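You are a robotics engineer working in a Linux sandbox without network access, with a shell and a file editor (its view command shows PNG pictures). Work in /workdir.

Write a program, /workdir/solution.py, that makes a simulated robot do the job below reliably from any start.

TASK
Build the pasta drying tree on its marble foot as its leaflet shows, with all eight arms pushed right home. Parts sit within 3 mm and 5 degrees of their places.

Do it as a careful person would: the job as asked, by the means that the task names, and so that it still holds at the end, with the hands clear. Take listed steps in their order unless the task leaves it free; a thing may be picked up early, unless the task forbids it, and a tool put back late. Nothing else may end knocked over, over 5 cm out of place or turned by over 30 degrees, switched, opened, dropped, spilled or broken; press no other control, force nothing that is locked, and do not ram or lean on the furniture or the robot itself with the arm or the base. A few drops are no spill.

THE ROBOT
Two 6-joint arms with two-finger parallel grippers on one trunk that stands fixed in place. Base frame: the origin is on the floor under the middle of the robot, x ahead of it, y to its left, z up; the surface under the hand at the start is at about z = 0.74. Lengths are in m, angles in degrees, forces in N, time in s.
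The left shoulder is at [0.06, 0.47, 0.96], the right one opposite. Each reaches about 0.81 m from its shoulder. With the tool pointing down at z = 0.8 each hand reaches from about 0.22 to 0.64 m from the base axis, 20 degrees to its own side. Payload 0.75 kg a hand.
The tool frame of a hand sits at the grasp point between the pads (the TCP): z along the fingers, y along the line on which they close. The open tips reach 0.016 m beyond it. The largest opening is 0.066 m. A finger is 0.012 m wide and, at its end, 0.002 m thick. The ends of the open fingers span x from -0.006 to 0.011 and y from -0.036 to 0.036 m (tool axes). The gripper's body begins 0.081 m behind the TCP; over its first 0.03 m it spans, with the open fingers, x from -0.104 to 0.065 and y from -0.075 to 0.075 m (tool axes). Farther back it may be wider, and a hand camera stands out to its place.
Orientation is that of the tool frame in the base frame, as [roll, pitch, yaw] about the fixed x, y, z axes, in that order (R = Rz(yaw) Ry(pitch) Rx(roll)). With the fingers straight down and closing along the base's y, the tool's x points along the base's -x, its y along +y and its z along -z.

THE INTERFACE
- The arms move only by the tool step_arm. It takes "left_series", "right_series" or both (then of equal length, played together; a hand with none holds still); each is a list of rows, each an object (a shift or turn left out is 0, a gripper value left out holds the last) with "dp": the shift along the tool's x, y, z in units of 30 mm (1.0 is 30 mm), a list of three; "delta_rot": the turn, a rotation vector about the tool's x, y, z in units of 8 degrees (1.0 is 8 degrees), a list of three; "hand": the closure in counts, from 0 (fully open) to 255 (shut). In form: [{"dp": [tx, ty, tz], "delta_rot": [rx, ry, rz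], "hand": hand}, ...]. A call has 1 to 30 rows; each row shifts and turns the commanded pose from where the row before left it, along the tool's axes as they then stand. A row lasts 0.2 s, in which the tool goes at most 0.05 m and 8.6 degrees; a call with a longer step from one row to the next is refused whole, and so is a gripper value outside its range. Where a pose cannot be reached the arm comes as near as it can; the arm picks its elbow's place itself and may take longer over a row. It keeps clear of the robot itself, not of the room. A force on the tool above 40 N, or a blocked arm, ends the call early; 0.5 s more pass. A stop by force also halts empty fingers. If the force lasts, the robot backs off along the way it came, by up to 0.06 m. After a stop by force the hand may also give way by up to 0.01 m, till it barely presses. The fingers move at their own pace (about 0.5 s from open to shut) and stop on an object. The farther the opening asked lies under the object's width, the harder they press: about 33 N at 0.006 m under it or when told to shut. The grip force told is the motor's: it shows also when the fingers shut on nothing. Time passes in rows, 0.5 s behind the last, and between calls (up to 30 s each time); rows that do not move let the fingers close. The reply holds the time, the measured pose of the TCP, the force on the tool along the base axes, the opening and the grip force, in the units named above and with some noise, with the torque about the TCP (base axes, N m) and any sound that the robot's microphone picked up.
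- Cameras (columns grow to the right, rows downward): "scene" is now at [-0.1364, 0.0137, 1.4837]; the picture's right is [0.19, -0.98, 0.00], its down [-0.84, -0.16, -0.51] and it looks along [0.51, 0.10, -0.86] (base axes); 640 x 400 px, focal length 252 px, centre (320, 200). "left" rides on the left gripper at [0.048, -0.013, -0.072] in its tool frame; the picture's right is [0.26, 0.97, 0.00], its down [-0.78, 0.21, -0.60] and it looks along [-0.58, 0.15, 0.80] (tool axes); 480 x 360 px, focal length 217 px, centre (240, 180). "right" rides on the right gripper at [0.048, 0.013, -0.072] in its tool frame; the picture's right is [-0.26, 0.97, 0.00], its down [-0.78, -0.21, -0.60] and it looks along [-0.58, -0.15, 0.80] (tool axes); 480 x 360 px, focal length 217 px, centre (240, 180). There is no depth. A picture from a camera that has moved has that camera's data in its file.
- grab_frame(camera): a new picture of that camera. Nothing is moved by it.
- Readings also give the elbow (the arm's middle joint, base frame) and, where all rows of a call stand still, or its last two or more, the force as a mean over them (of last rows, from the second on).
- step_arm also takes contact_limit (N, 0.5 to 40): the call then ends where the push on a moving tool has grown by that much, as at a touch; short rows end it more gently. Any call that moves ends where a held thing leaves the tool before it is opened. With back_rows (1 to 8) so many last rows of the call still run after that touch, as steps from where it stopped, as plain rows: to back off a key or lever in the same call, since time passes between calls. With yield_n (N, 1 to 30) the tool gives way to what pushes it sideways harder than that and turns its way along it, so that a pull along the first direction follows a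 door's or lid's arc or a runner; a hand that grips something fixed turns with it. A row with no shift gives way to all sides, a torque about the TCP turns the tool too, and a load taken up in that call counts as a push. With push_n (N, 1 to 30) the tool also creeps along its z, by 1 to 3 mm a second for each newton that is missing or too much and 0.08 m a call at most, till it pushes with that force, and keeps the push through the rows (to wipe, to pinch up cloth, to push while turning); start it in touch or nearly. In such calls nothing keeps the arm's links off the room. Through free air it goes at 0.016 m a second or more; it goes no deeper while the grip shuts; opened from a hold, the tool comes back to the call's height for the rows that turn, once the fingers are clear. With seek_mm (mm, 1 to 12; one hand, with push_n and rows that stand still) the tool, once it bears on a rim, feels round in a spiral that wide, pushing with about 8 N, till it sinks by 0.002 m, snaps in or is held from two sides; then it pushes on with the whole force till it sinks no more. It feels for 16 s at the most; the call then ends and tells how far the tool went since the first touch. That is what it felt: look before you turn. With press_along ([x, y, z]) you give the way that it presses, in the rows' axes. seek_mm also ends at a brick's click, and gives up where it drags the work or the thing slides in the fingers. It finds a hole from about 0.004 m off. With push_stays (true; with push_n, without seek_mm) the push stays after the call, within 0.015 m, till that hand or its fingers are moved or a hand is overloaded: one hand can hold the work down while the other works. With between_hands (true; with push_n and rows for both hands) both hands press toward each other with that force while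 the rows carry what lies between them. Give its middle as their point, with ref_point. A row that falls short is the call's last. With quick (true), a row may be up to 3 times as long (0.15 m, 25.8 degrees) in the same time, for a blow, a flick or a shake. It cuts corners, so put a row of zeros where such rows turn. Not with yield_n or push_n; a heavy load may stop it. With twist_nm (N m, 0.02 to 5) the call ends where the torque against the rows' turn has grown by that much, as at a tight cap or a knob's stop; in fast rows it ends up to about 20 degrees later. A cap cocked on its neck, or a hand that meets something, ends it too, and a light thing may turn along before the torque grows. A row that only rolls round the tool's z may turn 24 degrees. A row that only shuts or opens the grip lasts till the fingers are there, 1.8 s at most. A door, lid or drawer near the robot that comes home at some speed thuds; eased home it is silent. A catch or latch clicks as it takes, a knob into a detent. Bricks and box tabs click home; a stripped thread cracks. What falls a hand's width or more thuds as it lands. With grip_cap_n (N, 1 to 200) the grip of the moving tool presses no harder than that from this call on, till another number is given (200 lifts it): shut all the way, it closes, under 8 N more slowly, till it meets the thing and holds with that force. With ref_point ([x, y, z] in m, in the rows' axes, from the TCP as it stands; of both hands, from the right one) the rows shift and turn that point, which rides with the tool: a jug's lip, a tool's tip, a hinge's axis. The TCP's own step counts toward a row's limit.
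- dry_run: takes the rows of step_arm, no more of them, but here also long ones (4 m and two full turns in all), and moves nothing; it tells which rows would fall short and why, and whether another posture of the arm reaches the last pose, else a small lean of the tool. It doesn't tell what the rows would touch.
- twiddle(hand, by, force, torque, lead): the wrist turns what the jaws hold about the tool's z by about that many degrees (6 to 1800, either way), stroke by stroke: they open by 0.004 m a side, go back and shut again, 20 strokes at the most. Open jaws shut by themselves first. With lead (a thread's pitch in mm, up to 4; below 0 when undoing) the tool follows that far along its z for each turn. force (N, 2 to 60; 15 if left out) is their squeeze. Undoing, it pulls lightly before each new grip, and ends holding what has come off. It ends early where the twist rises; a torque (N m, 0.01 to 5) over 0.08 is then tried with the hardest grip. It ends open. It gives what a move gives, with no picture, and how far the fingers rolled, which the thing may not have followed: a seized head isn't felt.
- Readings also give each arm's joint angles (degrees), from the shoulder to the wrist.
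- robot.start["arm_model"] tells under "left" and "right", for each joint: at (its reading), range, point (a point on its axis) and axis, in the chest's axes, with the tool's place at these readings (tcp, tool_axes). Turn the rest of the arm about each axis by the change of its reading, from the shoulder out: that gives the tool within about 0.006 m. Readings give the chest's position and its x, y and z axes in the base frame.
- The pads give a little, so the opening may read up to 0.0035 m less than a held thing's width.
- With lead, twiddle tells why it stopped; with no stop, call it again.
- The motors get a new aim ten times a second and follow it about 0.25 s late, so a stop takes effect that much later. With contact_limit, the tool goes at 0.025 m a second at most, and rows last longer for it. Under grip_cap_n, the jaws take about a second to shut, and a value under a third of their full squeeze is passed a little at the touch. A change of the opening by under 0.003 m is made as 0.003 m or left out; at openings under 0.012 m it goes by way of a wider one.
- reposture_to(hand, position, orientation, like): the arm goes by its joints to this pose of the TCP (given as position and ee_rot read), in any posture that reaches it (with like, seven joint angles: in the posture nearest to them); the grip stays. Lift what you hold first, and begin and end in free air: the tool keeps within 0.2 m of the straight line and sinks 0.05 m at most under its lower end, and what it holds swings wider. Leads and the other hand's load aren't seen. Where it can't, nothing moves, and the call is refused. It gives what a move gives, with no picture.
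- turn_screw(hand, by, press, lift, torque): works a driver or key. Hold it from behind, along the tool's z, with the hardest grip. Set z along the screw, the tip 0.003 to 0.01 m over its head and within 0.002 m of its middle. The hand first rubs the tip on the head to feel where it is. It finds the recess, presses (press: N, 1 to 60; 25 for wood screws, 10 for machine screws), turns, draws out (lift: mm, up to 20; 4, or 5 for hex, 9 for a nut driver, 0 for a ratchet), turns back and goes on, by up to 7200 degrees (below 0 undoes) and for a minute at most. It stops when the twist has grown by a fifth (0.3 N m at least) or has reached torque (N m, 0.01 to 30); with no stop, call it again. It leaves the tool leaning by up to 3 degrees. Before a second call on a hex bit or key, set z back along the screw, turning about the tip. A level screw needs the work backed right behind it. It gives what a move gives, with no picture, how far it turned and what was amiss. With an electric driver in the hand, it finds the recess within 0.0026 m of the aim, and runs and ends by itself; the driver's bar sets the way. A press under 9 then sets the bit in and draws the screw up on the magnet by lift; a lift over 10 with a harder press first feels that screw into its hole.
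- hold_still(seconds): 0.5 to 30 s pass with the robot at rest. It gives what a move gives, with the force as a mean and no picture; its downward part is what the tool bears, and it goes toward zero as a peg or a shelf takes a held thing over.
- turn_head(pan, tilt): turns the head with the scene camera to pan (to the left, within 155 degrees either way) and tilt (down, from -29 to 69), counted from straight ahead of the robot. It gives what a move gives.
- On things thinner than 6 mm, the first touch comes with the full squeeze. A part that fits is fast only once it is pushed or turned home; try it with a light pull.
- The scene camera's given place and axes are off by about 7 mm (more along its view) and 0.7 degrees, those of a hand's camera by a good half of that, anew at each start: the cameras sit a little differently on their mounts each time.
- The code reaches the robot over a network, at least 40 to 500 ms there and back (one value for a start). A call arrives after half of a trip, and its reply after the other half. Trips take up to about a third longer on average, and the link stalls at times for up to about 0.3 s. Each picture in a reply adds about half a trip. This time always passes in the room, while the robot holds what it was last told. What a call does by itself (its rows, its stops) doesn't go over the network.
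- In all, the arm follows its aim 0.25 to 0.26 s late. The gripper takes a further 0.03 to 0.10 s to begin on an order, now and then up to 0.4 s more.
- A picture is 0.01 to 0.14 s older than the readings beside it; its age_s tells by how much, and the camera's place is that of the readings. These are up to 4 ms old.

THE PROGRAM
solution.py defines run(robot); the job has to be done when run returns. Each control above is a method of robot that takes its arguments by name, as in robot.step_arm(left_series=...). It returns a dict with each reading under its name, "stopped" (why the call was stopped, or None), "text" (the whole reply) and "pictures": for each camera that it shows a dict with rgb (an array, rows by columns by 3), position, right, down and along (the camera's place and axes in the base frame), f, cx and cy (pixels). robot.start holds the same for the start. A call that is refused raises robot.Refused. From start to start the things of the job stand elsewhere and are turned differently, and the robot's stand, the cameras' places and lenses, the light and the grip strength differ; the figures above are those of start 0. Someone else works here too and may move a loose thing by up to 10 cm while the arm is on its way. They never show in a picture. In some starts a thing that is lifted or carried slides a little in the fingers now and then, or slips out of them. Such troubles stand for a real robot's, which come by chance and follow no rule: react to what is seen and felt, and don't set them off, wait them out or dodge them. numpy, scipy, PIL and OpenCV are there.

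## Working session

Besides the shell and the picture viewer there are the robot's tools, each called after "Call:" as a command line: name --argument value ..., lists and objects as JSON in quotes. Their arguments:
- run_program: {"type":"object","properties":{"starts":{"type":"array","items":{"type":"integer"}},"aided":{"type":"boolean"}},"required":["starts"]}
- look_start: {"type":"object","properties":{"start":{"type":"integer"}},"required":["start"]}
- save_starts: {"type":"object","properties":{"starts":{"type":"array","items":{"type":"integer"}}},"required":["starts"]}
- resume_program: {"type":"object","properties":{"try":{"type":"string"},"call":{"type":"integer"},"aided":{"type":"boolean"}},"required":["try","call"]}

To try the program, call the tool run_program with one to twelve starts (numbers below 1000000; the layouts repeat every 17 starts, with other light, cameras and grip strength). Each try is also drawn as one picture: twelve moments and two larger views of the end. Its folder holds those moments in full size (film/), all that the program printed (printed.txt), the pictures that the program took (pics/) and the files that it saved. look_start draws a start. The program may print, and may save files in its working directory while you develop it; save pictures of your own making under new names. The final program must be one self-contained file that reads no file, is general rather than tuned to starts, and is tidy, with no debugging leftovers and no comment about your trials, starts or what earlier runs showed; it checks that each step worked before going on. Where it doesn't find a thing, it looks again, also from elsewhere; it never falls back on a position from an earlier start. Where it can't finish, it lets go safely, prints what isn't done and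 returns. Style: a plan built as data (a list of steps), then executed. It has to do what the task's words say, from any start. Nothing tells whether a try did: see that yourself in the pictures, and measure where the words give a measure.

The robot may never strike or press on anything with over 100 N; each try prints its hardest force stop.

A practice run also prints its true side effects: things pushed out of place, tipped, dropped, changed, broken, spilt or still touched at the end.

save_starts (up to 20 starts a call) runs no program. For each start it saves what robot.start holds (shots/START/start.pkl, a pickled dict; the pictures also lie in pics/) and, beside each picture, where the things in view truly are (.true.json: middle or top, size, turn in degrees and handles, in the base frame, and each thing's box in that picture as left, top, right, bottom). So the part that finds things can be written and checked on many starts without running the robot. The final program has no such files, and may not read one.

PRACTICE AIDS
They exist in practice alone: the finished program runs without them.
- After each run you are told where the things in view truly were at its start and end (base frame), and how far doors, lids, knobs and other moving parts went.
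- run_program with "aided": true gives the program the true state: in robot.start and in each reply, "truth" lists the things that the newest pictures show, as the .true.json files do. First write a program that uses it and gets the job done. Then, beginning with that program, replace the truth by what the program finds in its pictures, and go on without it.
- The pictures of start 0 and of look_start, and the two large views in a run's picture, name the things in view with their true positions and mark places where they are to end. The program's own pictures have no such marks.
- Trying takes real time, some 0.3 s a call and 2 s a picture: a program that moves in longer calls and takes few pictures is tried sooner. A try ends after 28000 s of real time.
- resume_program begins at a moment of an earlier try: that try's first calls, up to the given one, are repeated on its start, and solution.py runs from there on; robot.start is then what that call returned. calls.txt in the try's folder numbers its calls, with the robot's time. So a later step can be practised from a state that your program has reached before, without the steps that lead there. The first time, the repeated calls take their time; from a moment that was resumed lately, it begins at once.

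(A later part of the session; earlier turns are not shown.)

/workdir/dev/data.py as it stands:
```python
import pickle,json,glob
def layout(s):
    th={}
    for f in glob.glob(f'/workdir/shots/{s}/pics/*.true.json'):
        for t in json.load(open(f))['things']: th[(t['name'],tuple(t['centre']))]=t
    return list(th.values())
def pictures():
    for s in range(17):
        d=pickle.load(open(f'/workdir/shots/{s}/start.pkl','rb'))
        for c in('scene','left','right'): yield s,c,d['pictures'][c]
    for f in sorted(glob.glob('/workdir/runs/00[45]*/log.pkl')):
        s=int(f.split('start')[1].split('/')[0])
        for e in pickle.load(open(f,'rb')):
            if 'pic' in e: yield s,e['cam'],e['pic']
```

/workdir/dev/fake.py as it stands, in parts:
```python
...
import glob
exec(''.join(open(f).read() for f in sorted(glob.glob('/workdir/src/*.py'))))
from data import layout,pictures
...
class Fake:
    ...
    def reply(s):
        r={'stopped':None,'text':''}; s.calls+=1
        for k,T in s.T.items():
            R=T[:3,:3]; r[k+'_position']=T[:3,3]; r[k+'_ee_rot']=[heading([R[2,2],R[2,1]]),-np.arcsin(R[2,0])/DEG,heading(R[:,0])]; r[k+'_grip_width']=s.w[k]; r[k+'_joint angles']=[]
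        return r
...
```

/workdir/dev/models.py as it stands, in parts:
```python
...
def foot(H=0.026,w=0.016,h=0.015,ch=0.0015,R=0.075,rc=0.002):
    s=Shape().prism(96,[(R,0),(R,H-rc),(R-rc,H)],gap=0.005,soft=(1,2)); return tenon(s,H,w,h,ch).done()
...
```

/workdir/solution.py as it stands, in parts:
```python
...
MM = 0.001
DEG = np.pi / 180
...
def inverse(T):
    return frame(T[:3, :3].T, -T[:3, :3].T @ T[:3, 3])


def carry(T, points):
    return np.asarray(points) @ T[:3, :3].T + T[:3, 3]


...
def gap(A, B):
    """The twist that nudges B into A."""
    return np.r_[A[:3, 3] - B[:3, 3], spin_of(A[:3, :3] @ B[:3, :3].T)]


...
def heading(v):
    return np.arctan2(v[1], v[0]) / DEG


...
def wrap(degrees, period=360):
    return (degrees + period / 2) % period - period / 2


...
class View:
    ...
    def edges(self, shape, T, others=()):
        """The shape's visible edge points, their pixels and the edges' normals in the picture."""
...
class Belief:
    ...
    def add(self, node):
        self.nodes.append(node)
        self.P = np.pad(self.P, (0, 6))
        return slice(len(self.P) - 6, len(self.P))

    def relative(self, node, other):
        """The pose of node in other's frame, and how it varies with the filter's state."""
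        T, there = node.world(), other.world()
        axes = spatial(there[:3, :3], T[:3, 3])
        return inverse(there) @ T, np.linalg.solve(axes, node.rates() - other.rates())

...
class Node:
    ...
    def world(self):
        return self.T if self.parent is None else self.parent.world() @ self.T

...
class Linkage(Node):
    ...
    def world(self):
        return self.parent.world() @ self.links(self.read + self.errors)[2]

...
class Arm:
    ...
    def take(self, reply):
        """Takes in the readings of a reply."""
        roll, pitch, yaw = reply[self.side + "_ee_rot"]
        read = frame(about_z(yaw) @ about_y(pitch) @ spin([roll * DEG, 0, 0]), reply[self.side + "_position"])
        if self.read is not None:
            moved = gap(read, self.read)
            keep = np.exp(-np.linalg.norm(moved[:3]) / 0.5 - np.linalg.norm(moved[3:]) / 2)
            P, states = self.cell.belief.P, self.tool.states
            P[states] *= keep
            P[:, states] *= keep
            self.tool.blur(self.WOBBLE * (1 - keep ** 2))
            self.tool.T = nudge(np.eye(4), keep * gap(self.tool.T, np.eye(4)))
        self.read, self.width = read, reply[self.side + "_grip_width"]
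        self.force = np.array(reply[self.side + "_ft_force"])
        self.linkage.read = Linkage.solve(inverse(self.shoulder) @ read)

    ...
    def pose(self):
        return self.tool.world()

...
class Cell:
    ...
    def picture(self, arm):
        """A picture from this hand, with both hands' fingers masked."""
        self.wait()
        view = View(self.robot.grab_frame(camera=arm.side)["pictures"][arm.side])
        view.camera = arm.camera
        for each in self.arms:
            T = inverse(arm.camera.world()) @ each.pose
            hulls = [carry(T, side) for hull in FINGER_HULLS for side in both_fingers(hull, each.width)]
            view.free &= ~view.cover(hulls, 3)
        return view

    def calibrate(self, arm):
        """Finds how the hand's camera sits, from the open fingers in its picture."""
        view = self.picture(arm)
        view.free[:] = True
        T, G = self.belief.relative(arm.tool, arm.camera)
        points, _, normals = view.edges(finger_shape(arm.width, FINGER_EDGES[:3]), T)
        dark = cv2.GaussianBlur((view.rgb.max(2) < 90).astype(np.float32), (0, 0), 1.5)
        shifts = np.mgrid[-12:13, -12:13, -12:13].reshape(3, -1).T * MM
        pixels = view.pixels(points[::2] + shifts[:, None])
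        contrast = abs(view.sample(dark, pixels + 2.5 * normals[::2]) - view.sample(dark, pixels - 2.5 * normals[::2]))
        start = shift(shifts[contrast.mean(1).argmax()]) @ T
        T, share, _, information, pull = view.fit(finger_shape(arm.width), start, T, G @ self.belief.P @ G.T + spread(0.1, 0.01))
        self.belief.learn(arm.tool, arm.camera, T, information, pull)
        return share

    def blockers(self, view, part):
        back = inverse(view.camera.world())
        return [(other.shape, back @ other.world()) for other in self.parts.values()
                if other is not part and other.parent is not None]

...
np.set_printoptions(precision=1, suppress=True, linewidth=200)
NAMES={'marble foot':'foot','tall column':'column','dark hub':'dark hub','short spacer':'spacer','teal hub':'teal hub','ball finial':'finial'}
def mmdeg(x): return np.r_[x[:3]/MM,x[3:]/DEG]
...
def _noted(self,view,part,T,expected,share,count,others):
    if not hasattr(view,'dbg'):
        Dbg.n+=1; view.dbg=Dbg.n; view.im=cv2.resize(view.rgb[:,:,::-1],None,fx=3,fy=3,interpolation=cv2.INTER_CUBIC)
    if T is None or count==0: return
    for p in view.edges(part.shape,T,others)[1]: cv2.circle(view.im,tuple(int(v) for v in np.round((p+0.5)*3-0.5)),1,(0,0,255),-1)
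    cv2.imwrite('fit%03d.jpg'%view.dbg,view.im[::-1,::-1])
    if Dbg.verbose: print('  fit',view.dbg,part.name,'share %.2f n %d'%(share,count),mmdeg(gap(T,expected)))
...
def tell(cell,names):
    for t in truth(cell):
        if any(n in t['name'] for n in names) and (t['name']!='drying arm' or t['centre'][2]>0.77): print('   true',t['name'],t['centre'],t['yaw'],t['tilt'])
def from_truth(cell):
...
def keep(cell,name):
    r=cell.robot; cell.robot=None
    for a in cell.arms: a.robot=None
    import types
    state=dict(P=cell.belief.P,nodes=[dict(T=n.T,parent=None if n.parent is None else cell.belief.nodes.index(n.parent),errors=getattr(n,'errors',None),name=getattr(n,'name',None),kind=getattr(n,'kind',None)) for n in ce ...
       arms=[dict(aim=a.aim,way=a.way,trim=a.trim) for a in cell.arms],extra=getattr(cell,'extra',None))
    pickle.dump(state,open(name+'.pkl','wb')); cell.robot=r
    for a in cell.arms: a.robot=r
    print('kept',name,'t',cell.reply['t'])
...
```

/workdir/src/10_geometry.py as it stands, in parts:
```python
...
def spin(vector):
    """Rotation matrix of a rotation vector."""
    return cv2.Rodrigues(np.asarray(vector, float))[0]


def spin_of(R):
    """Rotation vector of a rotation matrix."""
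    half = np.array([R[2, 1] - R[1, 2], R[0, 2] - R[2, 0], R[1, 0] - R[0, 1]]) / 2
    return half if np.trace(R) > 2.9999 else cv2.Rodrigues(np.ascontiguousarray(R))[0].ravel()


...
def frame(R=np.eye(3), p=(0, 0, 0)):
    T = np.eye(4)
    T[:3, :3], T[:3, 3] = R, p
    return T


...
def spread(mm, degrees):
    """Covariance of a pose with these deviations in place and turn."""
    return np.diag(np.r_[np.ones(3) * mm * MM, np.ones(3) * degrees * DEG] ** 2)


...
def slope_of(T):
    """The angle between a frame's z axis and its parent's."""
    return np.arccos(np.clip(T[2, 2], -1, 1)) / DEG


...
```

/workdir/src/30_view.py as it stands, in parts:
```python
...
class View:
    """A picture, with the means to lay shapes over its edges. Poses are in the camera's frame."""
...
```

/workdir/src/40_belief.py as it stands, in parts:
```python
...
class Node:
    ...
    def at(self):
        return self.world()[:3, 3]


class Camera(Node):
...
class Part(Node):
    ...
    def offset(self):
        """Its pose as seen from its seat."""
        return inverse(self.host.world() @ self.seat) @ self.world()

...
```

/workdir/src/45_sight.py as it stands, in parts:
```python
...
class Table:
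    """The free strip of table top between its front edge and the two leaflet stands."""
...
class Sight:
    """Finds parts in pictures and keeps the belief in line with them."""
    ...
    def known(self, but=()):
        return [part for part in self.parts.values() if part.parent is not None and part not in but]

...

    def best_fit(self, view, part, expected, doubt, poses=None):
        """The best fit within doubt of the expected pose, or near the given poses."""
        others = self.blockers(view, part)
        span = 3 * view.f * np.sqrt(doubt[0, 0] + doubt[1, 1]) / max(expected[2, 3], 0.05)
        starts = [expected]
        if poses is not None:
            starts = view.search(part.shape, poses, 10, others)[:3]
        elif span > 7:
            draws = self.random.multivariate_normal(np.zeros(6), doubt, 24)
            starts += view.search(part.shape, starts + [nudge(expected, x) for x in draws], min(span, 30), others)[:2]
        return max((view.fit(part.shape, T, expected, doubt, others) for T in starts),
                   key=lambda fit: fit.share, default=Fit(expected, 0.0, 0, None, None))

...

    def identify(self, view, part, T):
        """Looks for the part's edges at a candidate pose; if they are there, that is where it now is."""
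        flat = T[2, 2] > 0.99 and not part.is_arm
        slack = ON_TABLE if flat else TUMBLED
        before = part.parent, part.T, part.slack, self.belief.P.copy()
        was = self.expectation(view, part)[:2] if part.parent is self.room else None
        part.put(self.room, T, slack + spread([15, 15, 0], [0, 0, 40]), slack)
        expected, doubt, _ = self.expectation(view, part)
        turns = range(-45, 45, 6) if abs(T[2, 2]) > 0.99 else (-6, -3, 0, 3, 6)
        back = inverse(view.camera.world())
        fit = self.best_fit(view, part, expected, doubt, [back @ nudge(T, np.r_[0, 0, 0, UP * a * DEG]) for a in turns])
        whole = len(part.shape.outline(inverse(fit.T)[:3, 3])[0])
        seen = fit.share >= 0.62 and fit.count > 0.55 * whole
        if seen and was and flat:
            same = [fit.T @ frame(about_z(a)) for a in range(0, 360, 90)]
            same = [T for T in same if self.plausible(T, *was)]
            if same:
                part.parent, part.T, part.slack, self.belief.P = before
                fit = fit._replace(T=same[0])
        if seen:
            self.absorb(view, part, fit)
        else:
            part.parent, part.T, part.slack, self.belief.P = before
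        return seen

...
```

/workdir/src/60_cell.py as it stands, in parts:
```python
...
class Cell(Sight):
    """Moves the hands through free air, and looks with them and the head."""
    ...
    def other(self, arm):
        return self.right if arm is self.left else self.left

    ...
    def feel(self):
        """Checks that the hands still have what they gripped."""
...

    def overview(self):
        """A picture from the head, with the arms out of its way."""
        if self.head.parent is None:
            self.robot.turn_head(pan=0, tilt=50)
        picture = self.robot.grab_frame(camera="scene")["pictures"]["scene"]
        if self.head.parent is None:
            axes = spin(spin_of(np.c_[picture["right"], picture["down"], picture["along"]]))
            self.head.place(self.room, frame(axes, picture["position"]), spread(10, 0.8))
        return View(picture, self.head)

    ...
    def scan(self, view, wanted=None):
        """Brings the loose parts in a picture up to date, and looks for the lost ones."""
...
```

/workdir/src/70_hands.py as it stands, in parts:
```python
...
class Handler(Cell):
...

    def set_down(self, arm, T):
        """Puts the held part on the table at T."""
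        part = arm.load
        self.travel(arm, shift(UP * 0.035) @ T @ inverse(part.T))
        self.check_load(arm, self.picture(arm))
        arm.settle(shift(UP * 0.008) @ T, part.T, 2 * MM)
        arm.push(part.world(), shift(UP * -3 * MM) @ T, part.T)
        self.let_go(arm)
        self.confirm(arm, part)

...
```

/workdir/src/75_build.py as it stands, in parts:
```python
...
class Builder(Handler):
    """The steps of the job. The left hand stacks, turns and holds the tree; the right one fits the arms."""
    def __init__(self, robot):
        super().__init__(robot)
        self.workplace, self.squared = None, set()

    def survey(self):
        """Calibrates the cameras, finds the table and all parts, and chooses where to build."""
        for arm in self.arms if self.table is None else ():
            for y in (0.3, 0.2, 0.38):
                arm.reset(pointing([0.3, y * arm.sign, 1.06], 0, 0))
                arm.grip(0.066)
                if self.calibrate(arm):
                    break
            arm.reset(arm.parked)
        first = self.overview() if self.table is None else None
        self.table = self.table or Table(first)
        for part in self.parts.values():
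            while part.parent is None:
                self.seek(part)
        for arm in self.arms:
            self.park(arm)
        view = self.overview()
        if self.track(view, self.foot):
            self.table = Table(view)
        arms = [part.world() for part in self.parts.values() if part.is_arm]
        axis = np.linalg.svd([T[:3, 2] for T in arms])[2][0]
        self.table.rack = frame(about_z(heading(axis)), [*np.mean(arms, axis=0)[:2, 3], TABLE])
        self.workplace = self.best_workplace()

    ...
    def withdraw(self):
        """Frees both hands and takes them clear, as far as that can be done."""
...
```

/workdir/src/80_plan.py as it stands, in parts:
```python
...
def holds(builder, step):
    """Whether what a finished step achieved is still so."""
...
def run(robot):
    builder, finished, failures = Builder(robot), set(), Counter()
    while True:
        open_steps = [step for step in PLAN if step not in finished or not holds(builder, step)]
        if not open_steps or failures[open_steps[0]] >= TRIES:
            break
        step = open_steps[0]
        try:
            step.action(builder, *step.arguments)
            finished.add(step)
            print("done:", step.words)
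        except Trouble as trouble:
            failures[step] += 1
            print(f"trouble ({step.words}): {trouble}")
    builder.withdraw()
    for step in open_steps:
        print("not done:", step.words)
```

```bash
cd /workdir; python dev/fake.py 1 3 4 5 6 7 8 9 10 11 12 13 14 15 16 | cut -c1-900
```

```text
1 6s calls 320 rows 2962 pics 85 foot [497. -41.] W [460.  30.] | l:teal hub t35 s0.0 | r:foot t35 s0.4 | l:column t35 s0.0 | l:dark hub t35 s0.0 | r:arm 1 t35 s0.2 | l:spacer t35 s0.8 | l:teal hub t35 s0.5 | r:arm 8 t29 s0.0 | l:finial t35 s0.0
3 6s calls 331 rows 3041 pics 89 foot [411.  25.] W [360. -10.] | l:spacer t35 s0.0 | l:finial t5 s0.0 | l:foot t35 s0.6 | l:column t35 s0.0 | l:dark hub t15 s0.0 | r:arm 1 t25 s0.3 | r:arm 2 t25 s0.0 | r:arm 3 t25 s0.0 | r:arm 4 t35 s0.1 | l:spacer t25 s0.0 | l:teal hub t35 s0.0 | r:arm 8 t25 s0.0 | l:finial t25 s0.0
4 7s calls 331 rows 3055 pics 89 foot [485. -86.] W [420. -10.] | l:teal hub t35 s0.6 | l:finial t25 s0.0 | r:foot t35 s0.0 | l:column t35 s0.0 | l:dark hub t35 s0.0 | r:arm 1 t35 s0.3 | l:spacer t35 s0.0 | l:teal hub t35 s0.1 | r:arm 8 t25 s0.1 | l:finial t35 s0.0
5 6s calls 317 rows 2930 pics 85 foot [421.  -3.] W [370.  30.] | l:spacer t25 s0.0 | l:foot t35 s0.0 | l:column t55 s0.2 | l:dark hub t35 s0.1 | r:arm 1 t35 s0.4 | l:spacer t35 s0.0 | l:teal hub t35 s0.2 | r:arm 8 t25 s0.0 | l:finial t15 s0.3
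6 6s calls 306 rows 2820 pics 83 foot [385.  21.] W [385.  21.] | l:teal hub t35 s0.3 | l:column t35 s0.0 | l:dark hub t35 s0.2 | r:arm 1 t25 s1.5 | r:arm 2 t35 s0.6 | l:spacer t25 s0.0 | l:teal hub t35 s0.1 | r:arm 8 t25 s0.0 | l:finial t35 s0.0
7 8s calls 330 rows 3025 pics 91 foot [320. -57.] W [320. -57.] | l:spacer t25 s3.9 | l:teal hub t35 s1.6 | l:finial t25 s0.0 | l:column t35 s0.0 | l:dark hub t25 s0.2 | r:arm 1 t38 s0.1 | r:arm 2 t25 s0.7 | r:arm 3 t25 s0.1 | r:arm 4 t25 s0.0 | l:spacer t35 s1.4 | l:teal hub t35 s0.5 | r:arm 8 t25 s0.0 | l:finial t25 s0.0
8 8s calls 330 rows 3085 pics 89 foot [ 385. -126.] W [340. -60.] | l:spacer t25 s0.0 | l:teal hub t25 s0.0 | r:foot t35 s0.0 | l:column t35 s0.0 | l:dark hub t35 s0.2 | r:arm 1 t25 s0.0 | r:arm 2 t25 s0.0 | r:arm 3 t35 s0.2 | l:spacer t35 s0.0 | l:teal hub t35 s0.0 | r:arm 8 t25 s0.0 | l:finial t35 s0.0
9 7s calls 329 rows 2963 pics 89 foot [ 528. -201.] W [410. -10.] | l:column t55 s1.4 | l:teal hub t25 s0.4 | r:foot t35 s0.0 | l:column t35 s0.0 | l:dark hub t25 s0.1 | r:arm 1 t25 s0.0 | r:arm 2 t35 s0.2 | l:spacer t35 s0.0 | l:teal hub t35 s0.6 | r:arm 8 t25 s0.1 | l:finial t35 s5.9
10 6s calls 313 rows 2749 pics 85 foot [592.  84.] W [490.  60.] | l:dark hub t35 s0.0 | l:foot t45 s0.3 | l:column t35 s0.0 | l:dark hub t35 s0.0 | l:spacer t35 s0.0 | l:teal hub t35 s0.0 | r:arm 5 t35 s0.2 | r:arm 6 t29 s0.1 | r:arm 7 t38 s1.7 | r:arm 8 t38 s1.1 | l:finial t35 s0.0
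11 7s calls 318 rows 2945 pics 85 foot [411. -83.] W [380. -30.] | l:teal hub t35 s0.0 | r:foot t35 s0.0 | l:column t25 s0.0 | l:dark hub t35 s0.0 | r:arm 1 t25 s0.1 | r:arm 2 t35 s0.3 | l:spacer t35 s0.1 | l:teal hub t35 s0.0 | r:arm 8 t25 s0.0 | l:finial t35 s0.0
12 7s calls 381 rows 3366 pics 105 foot [ 461. -118.] W [340. -60.] | l:dark hub t35 s0.0 | l:spacer t15 s0.0 | l:teal hub t35 s0.3 | l:finial t25 s0.0 | l:teal hub t35 s0.0 | l:finial t5 s0.1 | r:foot t35 s0.0 | l:column t25 s0.0 | l:dark hub t35 s0.6 | r:arm 1 t25 s1.1 | r:arm 2 t25 s0.3 | r:arm 3 t25 s0.0 | r:arm 4 t25 s0.0 | l:spacer t35 s0.0 | l:teal hub t34 s0.0 | r:arm 5 t35 s0.1 | r:arm 8 t25 s0.0 | l:finial t35 s0.0
13 5s calls 315 rows 2775 pics 87 foot [442.  49.] W [442.  49.] | l:spacer t35 s0.6 | l:finial t25 s0.0 | l:column t35 s0.0 | l:dark hub t35 s0.1 | r:arm 1 t35 s0.3 | l:spacer t15 s0.0 | l:teal hub t35 s0.0 | r:arm 8 t25 s0.0 | l:finial t25 s0.0
14 5s calls 335 rows 2971 pics 93 foot [543.  49.] W [480.  50.] | l:spacer t35 s0.8 | l:teal hub t25 s0.7 | l:finial t25 s0.0 | l:foot t35 s0.0 | l:column t35 s0.0 | l:dark hub t35 s0.0 | r:arm 1 t35 s2.5 | r:arm 2 t35 s1.6 | r:arm 3 t35 s0.8 | r:arm 4 t35 s0.2 | l:spacer t35 s0.0 | l:teal hub t35 s0.1 | r:arm 8 t25 s0.0 | l:finial t35 s0.0
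15 3s calls 171 rows 1554 pics 47 foot [479. -98.] W [380. -30.] | l:teal hub t35 s0.0 | r:foot t35 s0.0 | l:column t35 s0.0 | l:dark hub t25 s0.0 | r:arm 1 t25 s0.0 | r:arm 2 t35 s0.1 | l:spacer t35 s0.7 | 
   !! trouble (put the spacer on the dark hub): the left arm finds no clear way
 | 
   !! trouble (put the spacer on the dark hub): the left arm finds no clear way
 | 
   !! trouble (put the spacer on the dark hub): the left arm finds no clear way
 | 
   !! trouble (put the spacer on the dark hub): the left arm finds no clear way
 | 
   !! trouble (put the spacer on the dark hub): the left arm finds no clear way
 | 
   !! trouble (put the spacer on the dark hub): the left arm finds no clear way
 | 
   !! trouble (put the spacer on the dark hub): the left arm finds no clear way
 | 
   !! trouble (put the spacer on the dark hub): the left arm finds no clear way
 | 
   !! the left arm finds no clear way
 | 
   !! the left arm finds no clear way
 | 
   !! not done: put the spacer on the dark hub
 | 
   !! not done: put the teal hub on the spacer
 | 
   !! not done: push arm 1 of 4 home in the teal hub
 | 
   !! not done: push arm 2 of 4 home in the teal hub
 | 
   !! not done: push arm 3 of 4 home in the teal hub
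 | 
   !! not done: push arm 4 of 4 home in the teal hub
 | 
   !! not done: square up the tree under the teal hub
 | 
   !! not done: put the finial on the teal hub

16 5s calls 332 rows 3037 pics 89 foot [446.  30.] W [420. -10.] | l:spacer t35 s0.5 | l:teal hub t35 s0.8 | l:foot t35 s0.0 | l:column t35 s0.0 | l:dark hub t35 s0.1 | r:arm 1 t25 s0.0 | r:arm 2 t35 s0.2 | l:spacer t25 s0.0 | l:teal hub t25 s0.0 | r:arm 8 t25 s2.0 | l:finial t25 s0.0
```

```bash
cd /workdir; cat > dev/dbg.py <<'E'


# development hooks, appended to the program for experiments
import pickle, os, sys, time, traceback
np.set_printoptions(precision=1, suppress=True, linewidth=200)
NAMES={'marble foot':'foot','tall column':'column','dark hub':'dark hub','short spacer':'spacer','teal hub':'teal hub','ball finial':'finial'}
def mmdeg(x): return np.r_[x[:3]/MM,x[3:]/DEG]
class D:
    calls=0; t=0; n=0; reply={}; truth=[]; view=None; cell=None; out=None; resume=None; stop_after=None; fits=[]
def log(*a):
    if D.out is None: D.out=open('log.txt','w')
    _print('[%d %.0fs]'%(D.calls,D.t),*a,file=D.out,flush=True)
_print=print
def print(*a):
    log('##',*a)
    if not str(a[0]).startswith('done'): _print('[%d]'%D.calls,*a)
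class Proxy:
    def __init__(s,r): s.r=r; s.start=r.start; s.Refused=r.Refused
    def __getattr__(s,name):
        f=getattr(s.r,name)
        def call(**k):
            try: r=f(**k)
            except s.Refused as e: D.calls+=1; log('REFUSED',name,e); raise
            D.calls+=1; D.t=r.get('t',D.t); D.reply=r
            if name=='grab_frame' and 'truth' in r: D.truth=r['truth']
            x=[l[:200] for l in r['text'].split('\n') if not l.startswith(('left_','right_','left joints','right joints','chest','head','t:','truth'))]
            if x and name!='grab_frame': log('   TEXT',name,x)
            return r
        return call
def wrap_method(cls,name,after=None,before=None):
    f=getattr(cls,name)
    def g(s,*a,**k):
        m=before(s,*a,**k) if before else None
        r=f(s,*a,**k)
        if after: after(s,r,m,*a,**k)
        return r
    setattr(cls,name,g)
def flush_view():
    v=D.view
    if v is None: return
    im=cv2.resize(v.rgb[:,:,::-1],None,fx=2,fy=2,interpolation=cv2.INTER_CUBIC)
    for px,col in v.marks:
        for p in px: cv2.circle(im,tuple(int(x) for x in np.round((p+0.5)*2-0.5)),1,col,-1)
    cv2.imwrite('fit%03d.jpg'%v.n,im if v.camera is D.cell.head else im[::-1,::-1]); D.view=None
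def new_view(s,v,m,*a):
    flush_view(); D.n+=1; v.n=D.n; v.marks=[]; D.view=v; log(' pic',v.n,a[0].side if a else 'scene')
wrap_method(Cell,'picture',new_view); wrap_method(Cell,'overview',new_view)
wrap_method(Sight,'best_fit',lambda s,r,m,*a,**k:D.fits.append(r))
def pre_track(s,view,part,*a): D.fits=[]; return s.belief.relative(part,view.camera)[0] if part.parent else None
def post_track(s,r,m,view,part,*a):
    if not D.fits or D.fits[0].count<20 and not r: return
    T=s.belief.relative(part,view.camera)[0] if part.parent else D.fits[-1].T
    if not r and a: T=D.fits[-1].T
    view.marks.append((view.edges(part.shape,T,s.blockers(view,part))[1],(0,0,255) if r else (255,0,255)))
    R=view.camera.world()[:3,:3]
    log('    ','ident' if a else 'track',part.name,'OK' if r else 'NO',' '.join('%.2f/%d'%(f.share,f.count) for f in D.fits),mmdeg(np.kron(np.eye(2),R)@gap(T,m)) if m is not None and r else carry(view.camera.world(),T[:3,3])/MM)
wrap_method(Sight,'track',post_track,pre_track); wrap_method(Sight,'identify',post_track,pre_track)
wrap_method(Sight,'untwist',lambda s,r,m,v,p:log('     untwist',p.name,'%.1f'%r,'yaw %.1f'%heading(p.world()[:3,0])) if p.kind.twists else None)
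wrap_method(Cell,'calibrate',lambda s,r,m,a:log('  calibrate',a.side,r,a.camera.T[:3,3]/MM))
def F(arm): return np.array(D.reply.get(arm.side+'_ft_force',[0,0,0]))
wrap_method(Arm,'settle',lambda s,r,m,T,tip=np.eye(4),within=0:log('   settle',s.side,D.calls-m,mmdeg(gap(s.pose@tip,T))),lambda s,*a,**k:D.calls)
wrap_method(Arm,'push',lambda s,r,m,a,T,tip:log('   push',s.side,mmdeg(gap(s.pose@tip,T)),'F',F(s),'other moved',(s.cell.other(s).pose[:3,3]-m)/MM),lambda s,*a:s.cell.other(s).pose[:3,3])
wrap_method(Handler,'grasp',lambda s,r,m,arm,part,g,**k:log('  GRASPED',arm.side,part.name,'w %.1f'%(arm.width/MM),'tilt %.0f'%(180-slope_of(arm.pose)),mmdeg(gap(part.T,inverse(g))),'q',arm.linkage.read.round(0)))
wrap_method(Handler,'press',lambda s,r,m,arm,a:log('  PRESSED',r,arm.load.name,mmdeg(gap(arm.load.offset(),np.eye(4)))))
def truths():
    T={NAMES.get(t['name'],t['name']):t for t in D.truth}; out=[]
    for n in NAMES.values():
        if n in T and (n=='foot' or T[n]['centre'][2]>0.82): out.append('%s %s y%.0f t%.0f'%(n,[round(x*1000) for x in T[n]['centre']],T[n]['yaw'],T[n]['tilt']))
    for t in D.truth:
        if t['name']=='drying arm' and t['centre'][2]>0.88:
            h=T.get('dark hub' if t['centre'][2]<0.96 else 'teal hub')
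            if h: out.append('d%.0f'%(103-1000*np.hypot(*(np.array(h['centre'])-t['centre'])[:2])))
    return ' | '.join(out)
wrap_method(Handler,'proud',lambda s,r,m,arm,part:log('  PROUD',part.name,'%.1f'%(r/MM),mmdeg(gap(part.offset(),np.eye(4))),truths()))
wrap_method(Builder,'turn',lambda s,r,m,hub,d:log('  TURNED %.0f'%d,'%.1f'%wrap(heading(hub.world()[:3,0])-m),'F',F(s.left),s.foot.at/MM),lambda s,hub,d:heading(hub.world()[:3,0]))
wrap_method(Cell,'confirm',lambda s,r,m,arm,part:log('     truth',truths()) if part.host and D.truth else None)
wrap_method(Builder,'best_workplace',lambda s,r,m:log('  workplace',r/MM,'foot',s.foot.at/MM,'table',np.array([s.table.front,*s.table.backs])/MM))
wrap_method(Handler,'set_down',None,lambda s,arm,T:log('  SET DOWN',arm.load.name,T[:3,3]/MM))
def snapshot(b,finished):
    r=b.robot; b.robot=None
    for a in b.arms: a.robot=None
    pickle.dump((b,[PLAN.index(s) for s in finished]),open('state%04d.pkl'%D.calls,'wb')); b.robot=r
    for a in b.arms: a.robot=r
def run(robot):
    robot=Proxy(robot); t0=time.process_time()
    builder, finished, failures = Builder(robot), set(), Counter()
    if D.resume:
        builder,f=pickle.load(open(D.resume,'rb')); finished={PLAN[k] for k in f}; builder.robot=robot; D.calls=int(D.resume[-8:-4])
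        for a in builder.arms: a.robot=robot
    D.cell=builder
    try:
        while True:
            open_steps = [step for step in PLAN if step not in finished or not holds(builder, step)]
            if not open_steps or failures[open_steps[0]] >= TRIES or sum(failures.values())>=MAXFAIL: break
            step = open_steps[0]; snapshot(builder,finished)
            try:
                step.action(builder, *step.arguments); finished.add(step); print("done:", step.words)
                if D.stop_after==PLAN.index(step): break
            except Trouble as trouble:
                failures[step] += 1; print(f"trouble ({step.words}): {trouble}")
        builder.withdraw()
        for step in open_steps[:1]: print("not done:", step.words)
    except Exception: print(traceback.format_exc()[-900:])
    flush_view(); print('calls',D.calls,'pics',D.n,'cpu %.0f'%(time.process_time()-t0))
MAXFAIL=10
E
cat > tools/exp.sh <<'E'
#!/bin/bash
# builds solution.py from the core, the development hooks and optional lines
cd /workdir; cat src/*.py dev/dbg.py > solution.py; for l in "$@"; do echo "$l" >> solution.py; done; python -c "import solution"
E
tools/exp.sh "MAXFAIL=4"
```

```text
(no output)
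```

Call:
run_program --starts '[2]' --aided true

```text
start 2: the program ran to its end; ended at 0 s after 0 calls; force stops 0; side effects: none; picture: runs/015_start2/film.png
truly, at the start (base frame, m): marble foot middle [0.437, 0.084, 0.76], turned -116.0 degrees; tall column middle [0.584, 0.178, 0.812], turned -52.0 degrees; dark hub middle [0.422, 0.321, 0.765], turned 42.0 degrees; short spacer middle [0.498, 0.39, 0.767], turned -93.0 degrees; teal hub middle [0.546, 0.29, 0.765], turned 43.0 degrees; ball finial middle [0.4, 0.226, 0.766], turned 70.0 degrees; drying arm middle [0.352, -0.114, 0.761], turned 0.0 degrees; drying arm middle [0.386, -0.123, 0.761], turned 0.0 degrees; drying arm middle [0.419, -0.133, 0.761], turned 0.0 degrees; drying arm middle [0.453, -0.142, 0.761], turned 0.0 degrees; drying arm middle [0.487, -0.152, 0.761], turned 0.0 degrees; drying arm middle [0.521, -0.161, 0.761], turned 0.0 degrees; drying arm middle [0.554, -0.171, 0.761], turned 0.0 degrees; drying arm middle [0.588, -0.18, 0.761], turned 0.0 degrees; arm rest middle [0.47, -0.147, 0.75], turned -106.0 degrees
truly, at the end (base frame, m): marble foot middle [0.437, 0.084, 0.76], turned -116.0 degrees; tall column middle [0.584, 0.178, 0.812], turned -52.0 degrees; dark hub middle [0.422, 0.321, 0.765], turned 42.0 degrees; short spacer middle [0.498, 0.39, 0.767], turned -93.0 degrees; teal hub middle [0.546, 0.29, 0.765], turned 43.0 degrees; ball finial middle [0.4, 0.226, 0.766], turned 70.0 degrees; drying arm middle [0.352, -0.114, 0.761], turned 0.0 degrees; drying arm middle [0.386, -0.123, 0.761], turned 0.0 degrees; drying arm middle [0.419, -0.133, 0.761], turned 0.0 degrees; drying arm middle [0.453, -0.142, 0.761], turned 0.0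 degrees; drying arm middle [0.487, -0.152, 0.761], turned 0.0 degrees; drying arm middle [0.521, -0.161, 0.761], turned 0.0 degrees; drying arm middle [0.554, -0.171, 0.761], turned 0.0 degrees; drying arm middle [0.588, -0.18, 0.761], turned 0.0 degrees; arm rest middle [0.47, -0.147, 0.75], turned -106.0 degrees
[0] Traceback (most recent call last):
  File "solution.py", line 1849, in run
    step = open_steps[0]; snapshot(builder,finished)
                          ~~~~~~~~^^^^^^^^^^^^^^^^^^
  File "solution.py", line 1836, in snapshot
    pickle.dump((b,[PLAN.index(s) for s in finished]),open('state%04d.pkl'%D.calls,'wb')); b.robot=r
    ~~~~~~~~~~~^^^^^^^^^^^^^^^^^^^^^^^^^^^^^^^^^^^^^^^^^^^^^^^^^^^^^^^^^^^^^^^^^^^^^^^^^^
_pickle.PicklingError: Can't pickle <class '<run_path>.Builder'>: import of module '<run_path>' failed

[0] calls 0 pics 0 cpu 0
```

```bash
cd /workdir; wc -l src/*.py; python - <<'E'
s=open('dev/dbg.py').read()
s=s.replace("def snapshot(b,finished):",'''import types
_m=sys.modules['sol']=types.ModuleType('sol')
for _n,_c in list(globals().items()):
    if isinstance(_c,type) and _c.__module__==__name__: _c.__module__='sol'; setattr(_m,_n,_c)
def snapshot(b,finished):''')
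open('dev/dbg.py','w').write(s)
E
tools/exp.sh "MAXFAIL=4"
```

```text
  127 src/10_geometry.py
  156 src/20_shapes.py
  137 src/30_view.py
  211 src/40_belief.py
  211 src/45_sight.py
  167 src/50_arm.py
   87 src/55_space.py
  160 src/60_cell.py
  155 src/70_hands.py
  288 src/75_build.py
   55 src/80_plan.py
 1754 total
```

Call:
run_program --starts '[2]' --aided true

```text
start 2: the program ran to its end; ended at 2 s after 2 calls; force stops 0; side effects: none; picture: runs/016_start2/film.png
truly, at the start (base frame, m): marble foot middle [0.437, 0.084, 0.76], turned -116.0 degrees; tall column middle [0.584, 0.178, 0.812], turned -52.0 degrees; dark hub middle [0.422, 0.321, 0.765], turned 42.0 degrees; short spacer middle [0.498, 0.39, 0.767], turned -93.0 degrees; teal hub middle [0.546, 0.29, 0.765], turned 43.0 degrees; ball finial middle [0.4, 0.226, 0.766], turned 70.0 degrees; drying arm middle [0.352, -0.114, 0.761], turned 0.0 degrees; drying arm middle [0.386, -0.123, 0.761], turned 0.0 degrees; drying arm middle [0.419, -0.133, 0.761], turned 0.0 degrees; drying arm middle [0.453, -0.142, 0.761], turned 0.0 degrees; drying arm middle [0.487, -0.152, 0.761], turned 0.0 degrees; drying arm middle [0.521, -0.161, 0.761], turned 0.0 degrees; drying arm middle [0.554, -0.171, 0.761], turned 0.0 degrees; drying arm middle [0.588, -0.18, 0.761], turned 0.0 degrees; arm rest middle [0.47, -0.147, 0.75], turned -106.0 degrees
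truly, at the end (base frame, m): marble foot middle [0.437, 0.084, 0.76], turned -116.0 degrees; tall column middle [0.584, 0.178, 0.812], turned -52.0 degrees; dark hub middle [0.422, 0.321, 0.765], turned 42.0 degrees; short spacer middle [0.498, 0.39, 0.767], turned -93.0 degrees; teal hub middle [0.546, 0.29, 0.765], turned 43.0 degrees; ball finial middle [0.4, 0.226, 0.766], turned 70.0 degrees; drying arm middle [0.352, -0.114, 0.761], turned 0.0 degrees; drying arm middle [0.386, -0.123, 0.761], turned 0.0 degrees; drying arm middle [0.419, -0.133, 0.761], turned 0.0 degrees; drying arm middle [0.453, -0.142, 0.761], turned 0.0 degrees; drying arm middle [0.487, -0.152, 0.761], turned 0.0 degrees; drying arm middle [0.521, -0.161, 0.761], turned 0.0 degrees; drying arm middle [0.554, -0.171, 0.761], turned 0.0 degrees; drying arm middle [0.588, -0.18, 0.761], turned 0.0 degrees; arm rest middle [0.47, -0.147, 0.75], turned -106.0 degrees
[2] py", line 1855, in run
    step.action(builder, *step.arguments); finished.add(step); print("done:", step.words)
    ~~~~~~~~~~~^^^^^^^^^^^^^^^^^^^^^^^^^^
  File "solution.py", line 1432, in survey
    if self.calibrate(arm):
       ~~~~~~~~~~~~~~^^^^^
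  File "solution.py", line 1788, in g
    r=f(s,*a,**k)
  File "solution.py", line 1161, in calibrate
    view = self.picture(arm)
  File "solution.py", line 1788, in g
    r=f(s,*a,**k)
  File "solution.py", line 1141, in picture
    view = View(self.take(self.robot.grab_frame(camera=arm.side))["pictures"][arm.side], arm.camera)
                ~~~~~~~~~^^^^^^^^^^^^^^^^^^^^^^^^^^^^^^^^^^^^^^^^
  File "solution.py", line 1116, in take
    arm.take(reply)
    ~~~~~~~~^^^^^^^
  File "solution.py", line 871, in take
    roll, pitch, yaw = reply[self.side + "_ee_rot"]
                       ~~~~~^^^^^^^^^^^^^^^^^^^^^^^
KeyError: 'left_ee_rot'

[2] calls 2 pics 0 cpu 0
```

```bash
cd /workdir; sed -i 's/View(self.take(self.robot.grab_frame(camera=arm.side))\["pictures"\]\[arm.side\], arm.camera)/View(self.robot.grab_frame(camera=arm.side)["pictures"][arm.side], arm.camera)/' src/60_cell.py; python - <<'E'
s=open('/workdir/src/60_cell.py').read()
s=s.replace('''arm.camera)
        self.feel()
''','''arm.camera)
''')
open('/workdir/src/60_cell.py','w').write(s)
E
cat > /tmp/det2.py <<'E'
# scan on stored hand pictures
import sys,time,glob; sys.path.insert(0,'dev')
exec(''.join(open(f).read() for f in sorted(glob.glob('/workdir/src/*.py'))))
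from data import *
np.set_printoptions(precision=1,suppress=True)
NAMES={'marble foot':'foot','tall column':'column','dark hub':'dark hub','short spacer':'spacer','teal hub':'teal hub','ball finial':'finial'}
tabs={}
for k,(s,c,p) in enumerate(pictures()):
    S=Sight(); cam=Camera(S.belief,S.room,frame(spin(spin_of(np.c_[p['right'],p['down'],p['along']])),p['position']),spread(8,0.8) if c=='scene' else spread(8,3)); v=View(p,cam)
    if c=='scene': tabs[s]=Table(v); continue
    if k%int(sys.argv[1]): continue
    S.table=tabs[s]; t0=time.time()
    try: Cell.scan(S,v)
    except Exception as e: print(s,c,'ERR',repr(e)); continue
    tr={NAMES[t['name']]:t for t in layout(s) if t['name'] in NAMES}; ta=np.array([t['centre'] for t in layout(s) if t['name']=='drying arm'])
    out=[]
    for q in S.known():
        if q.is_arm: out.append('a%d'%(np.linalg.norm(ta-q.at,axis=1).min()*1000))
        elif q.name in tr: out.append('%s %d/%d'%(q.name[:4],1000*np.linalg.norm(q.at[:2]-tr[q.name]['centre'][:2]),wrap(heading(q.world()[:3,0])-tr[q.name]['yaw'],90)))
    print(k,s,c,' '.join(out),'%.1fs'%(time.time()-t0))
E
python /tmp/det2.py 4 2>&1 | tail -40
```

```text
10 right ERR TypeError('tuple indices must be integers or slices, not tuple')
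40 13 left foot 16/5 dark 25/1 spac 21/0 fini 14/-4 a22 a19 a684 a704 2.3s
44 14 right fini 635/12 a36 a34 a32 a36 a29 a31 a32 a26 3.6s
52 0 left foot 17/0 spac 0/-3 teal 6/-3 a43 a27 a129 a31 a26 a47 a49 a423 1.5s
56 0 left spac 10/0 fini 14/0 a712 0.6s
60 0 left dark 7/-1 fini 5/0 0.4s
64 0 left a76 a72 a89 a81 a90 a56 a71 1.1s
68 0 left dark 11/-2 spac 14/-2 fini 16/-1 a8 a123 a20 a649 a16 a618 a171 2.1s
76 1 left foot 6/-5 colu 2/1 dark 1/1 fini 4/3 a18 a13 a14 a168 1.3s
80 1 left foot 6/5 a16 a19 a17 a16 a13 a16 a15 a15 1.8s
84 1 left foot 3/4 colu 7/4 teal 6/3 a15 a15 a184 1.2s
88 1 right foot 15/-6 spac 228/-38 teal 14/0 a14 a12 a13 a11 a14 a12 a11 a679 1.9s
92 1 right foot 5/-5 colu 42/-41 teal 8/0 fini 248/40 a10 a9 a8 a8 a9 a11 a15 a337 2.4s
96 1 right foot 12/0 dark 13/0 teal 11/1 fini 14/-1 a9 a9 a8 a9 a11 a494 2.1s
100 1 right foot 10/-2 colu 295/-30 teal 9/0 a9 a9 a490 1.8s
104 2 left foot 9/9 colu 16/1 dark 10/2 spac 16/0 fini 8/2 a15 a15 a219 a448 a353 a61 a727 a685 1.9s
108 2 left foot 7/10 dark 13/3 spac 21/10 teal 18/4 fini 7/5 a364 a13 a26 a99 a38 a28 2.3s
112 2 left foot 19/5 colu 13/5 teal 5/4 a17 a10 a20 a8 a5 a225 2.7s
116 2 left colu 23/2 dark 26/3 spac 34/0 fini 19/2 a16 a13 a25 a706 a16 a234 2.0s
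120 2 left colu 21/-7 a4 a5 a9 a2 a9 a205 2.3s
124 2 right foot 11/-9 colu 21/-2 dark 20/-3 spac 26/-8 teal 24/-4 fini 14/-3 a15 a20 a19 a15 a765 a700 a14 2.8s
128 2 right foot 18/-10 colu 30/-3 spac 33/-8 teal 32/-4 fini 20/-5 a19 a22 a23 a17 a28 a14 a678 a31 2.6s
132 2 right foot 19/-20 colu 29/-4 teal 29/-4 a20 a21 a18 a26 a23 a28 a34 a421 2.8s
136 2 right foot 19/-11 colu 27/-2 spac 27/-7 teal 28/-1 fini 17/-8 a25 a27 a27 a29 a22 a21 a24 a734 2.7s
140 2 right foot 10/2 colu 11/1 dark 17/-11 spac 19/-9 teal 15/1 fini 17/-4 a686 a681 a709 a218 a674 a652 a665 2.7s
144 2 right foot 10/0 colu 13/2 dark 17/-5 spac 21/-9 teal 17/1 fini 17/-1 a679 a708 a221 a699 2.3s
148 3 left foot 8/-5 colu 5/1 dark 7/1 spac 4/2 teal 10/2 1.0s
152 3 left foot 3/4 colu 16/3 spac 13/4 teal 20/3 a16 a19 a17 1.2s
156 3 left spac 2/1 teal 1/0 1.3s
160 3 right foot 8/0 spac 406/30 teal 13/0 fini 385/-27 a5 a7 a6 1.3s
164 3 right foot 13/6 fini 15/2 a11 a9 a14 a12 a12 a10 a719 1.5s
168 3 right foot 7/1 colu 11/5 dark 12/0 spac 9/0 teal 13/1 fini 351/-8 a692 a719 a734 a678 1.7s
172 3 right foot 9/2 spac 379/-10 fini 14/1 a3 a6 a3 a6 a55 a731 1.3s
176 6 left foot 9/0 colu 9/0 dark 9/1 spac 523/42 teal 8/0 a9 a6 a7 a7 a5 1.9s
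180 6 left foot 13/4 colu 13/0 dark 17/14 teal 15/-1 a18 a13 a15 a14 a13 a16 a24 a163 2.5s
184 6 left foot 14/-4 dark 27/-3 spac 24/-6 a32 a36 a21 a164 a10 1.4s
188 6 left foot 10/0 colu 9/0 dark 10/0 spac 9/0 fini 9/0 a10 a10 a9 a7 a7 a183 a10 a217 2.0s
192 6 right foot 8/0 colu 10/7 dark 2/3 spac 15/5 teal 372/-4 fini 216/-31 a732 a744 a746 a715 2.5s
196 6 right foot 8/1 colu 8/6 dark 5/2 spac 11/4 fini 207/-32 a749 a739 a762 a751 2.5s
200 6 right foot 4/15 colu 1/4 dark 3/3 spac 3/1 teal 1/1 a5 a8 a6 a776 a4 a8 a751 a695 2.6s
```

```bash
cd /workdir; cat > /tmp/det3.py <<'E'
import sys,time,glob; sys.path.insert(0,'dev')
exec(''.join(open(f).read() for f in sorted(glob.glob('/workdir/src/*.py'))))
from data import *
ks=list(map(int,sys.argv[1:])); tabs={}; ims=[]
for k,(s,c,p) in enumerate(pictures()):
    if c!='scene' and k not in ks: continue
    S=Sight(); cam=Camera(S.belief,S.room,frame(spin(spin_of(np.c_[p['right'],p['down'],p['along']])),p['position']),spread(8,0.8) if c=='scene' else spread(8,3)); v=View(p,cam)
    if c=='scene': tabs[s]=Table(v); continue
    S.table=tabs[s]; Cell.scan(S,v)
    im=cv2.resize(v.rgb[:,:,::-1],None,fx=1.5,fy=1.5)
    for q in S.known():
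        for px in v.edges(q.shape,inverse(cam.world())@q.world())[1]: cv2.circle(im,tuple(int(x) for x in (px+.5)*1.5),0,(255,0,0) if q.is_arm else (0,0,255),-1)
    ims.append(im[::-1,::-1])
while len(ims)%2: ims.append(ims[0]*0)
cv2.imwrite('/tmp/o.png',np.vstack([np.hstack(ims[i:i+2]) for i in range(0,len(ims),2)]))
E
python /tmp/det3.py 68 104 140 176
```

```text
(no output)
```

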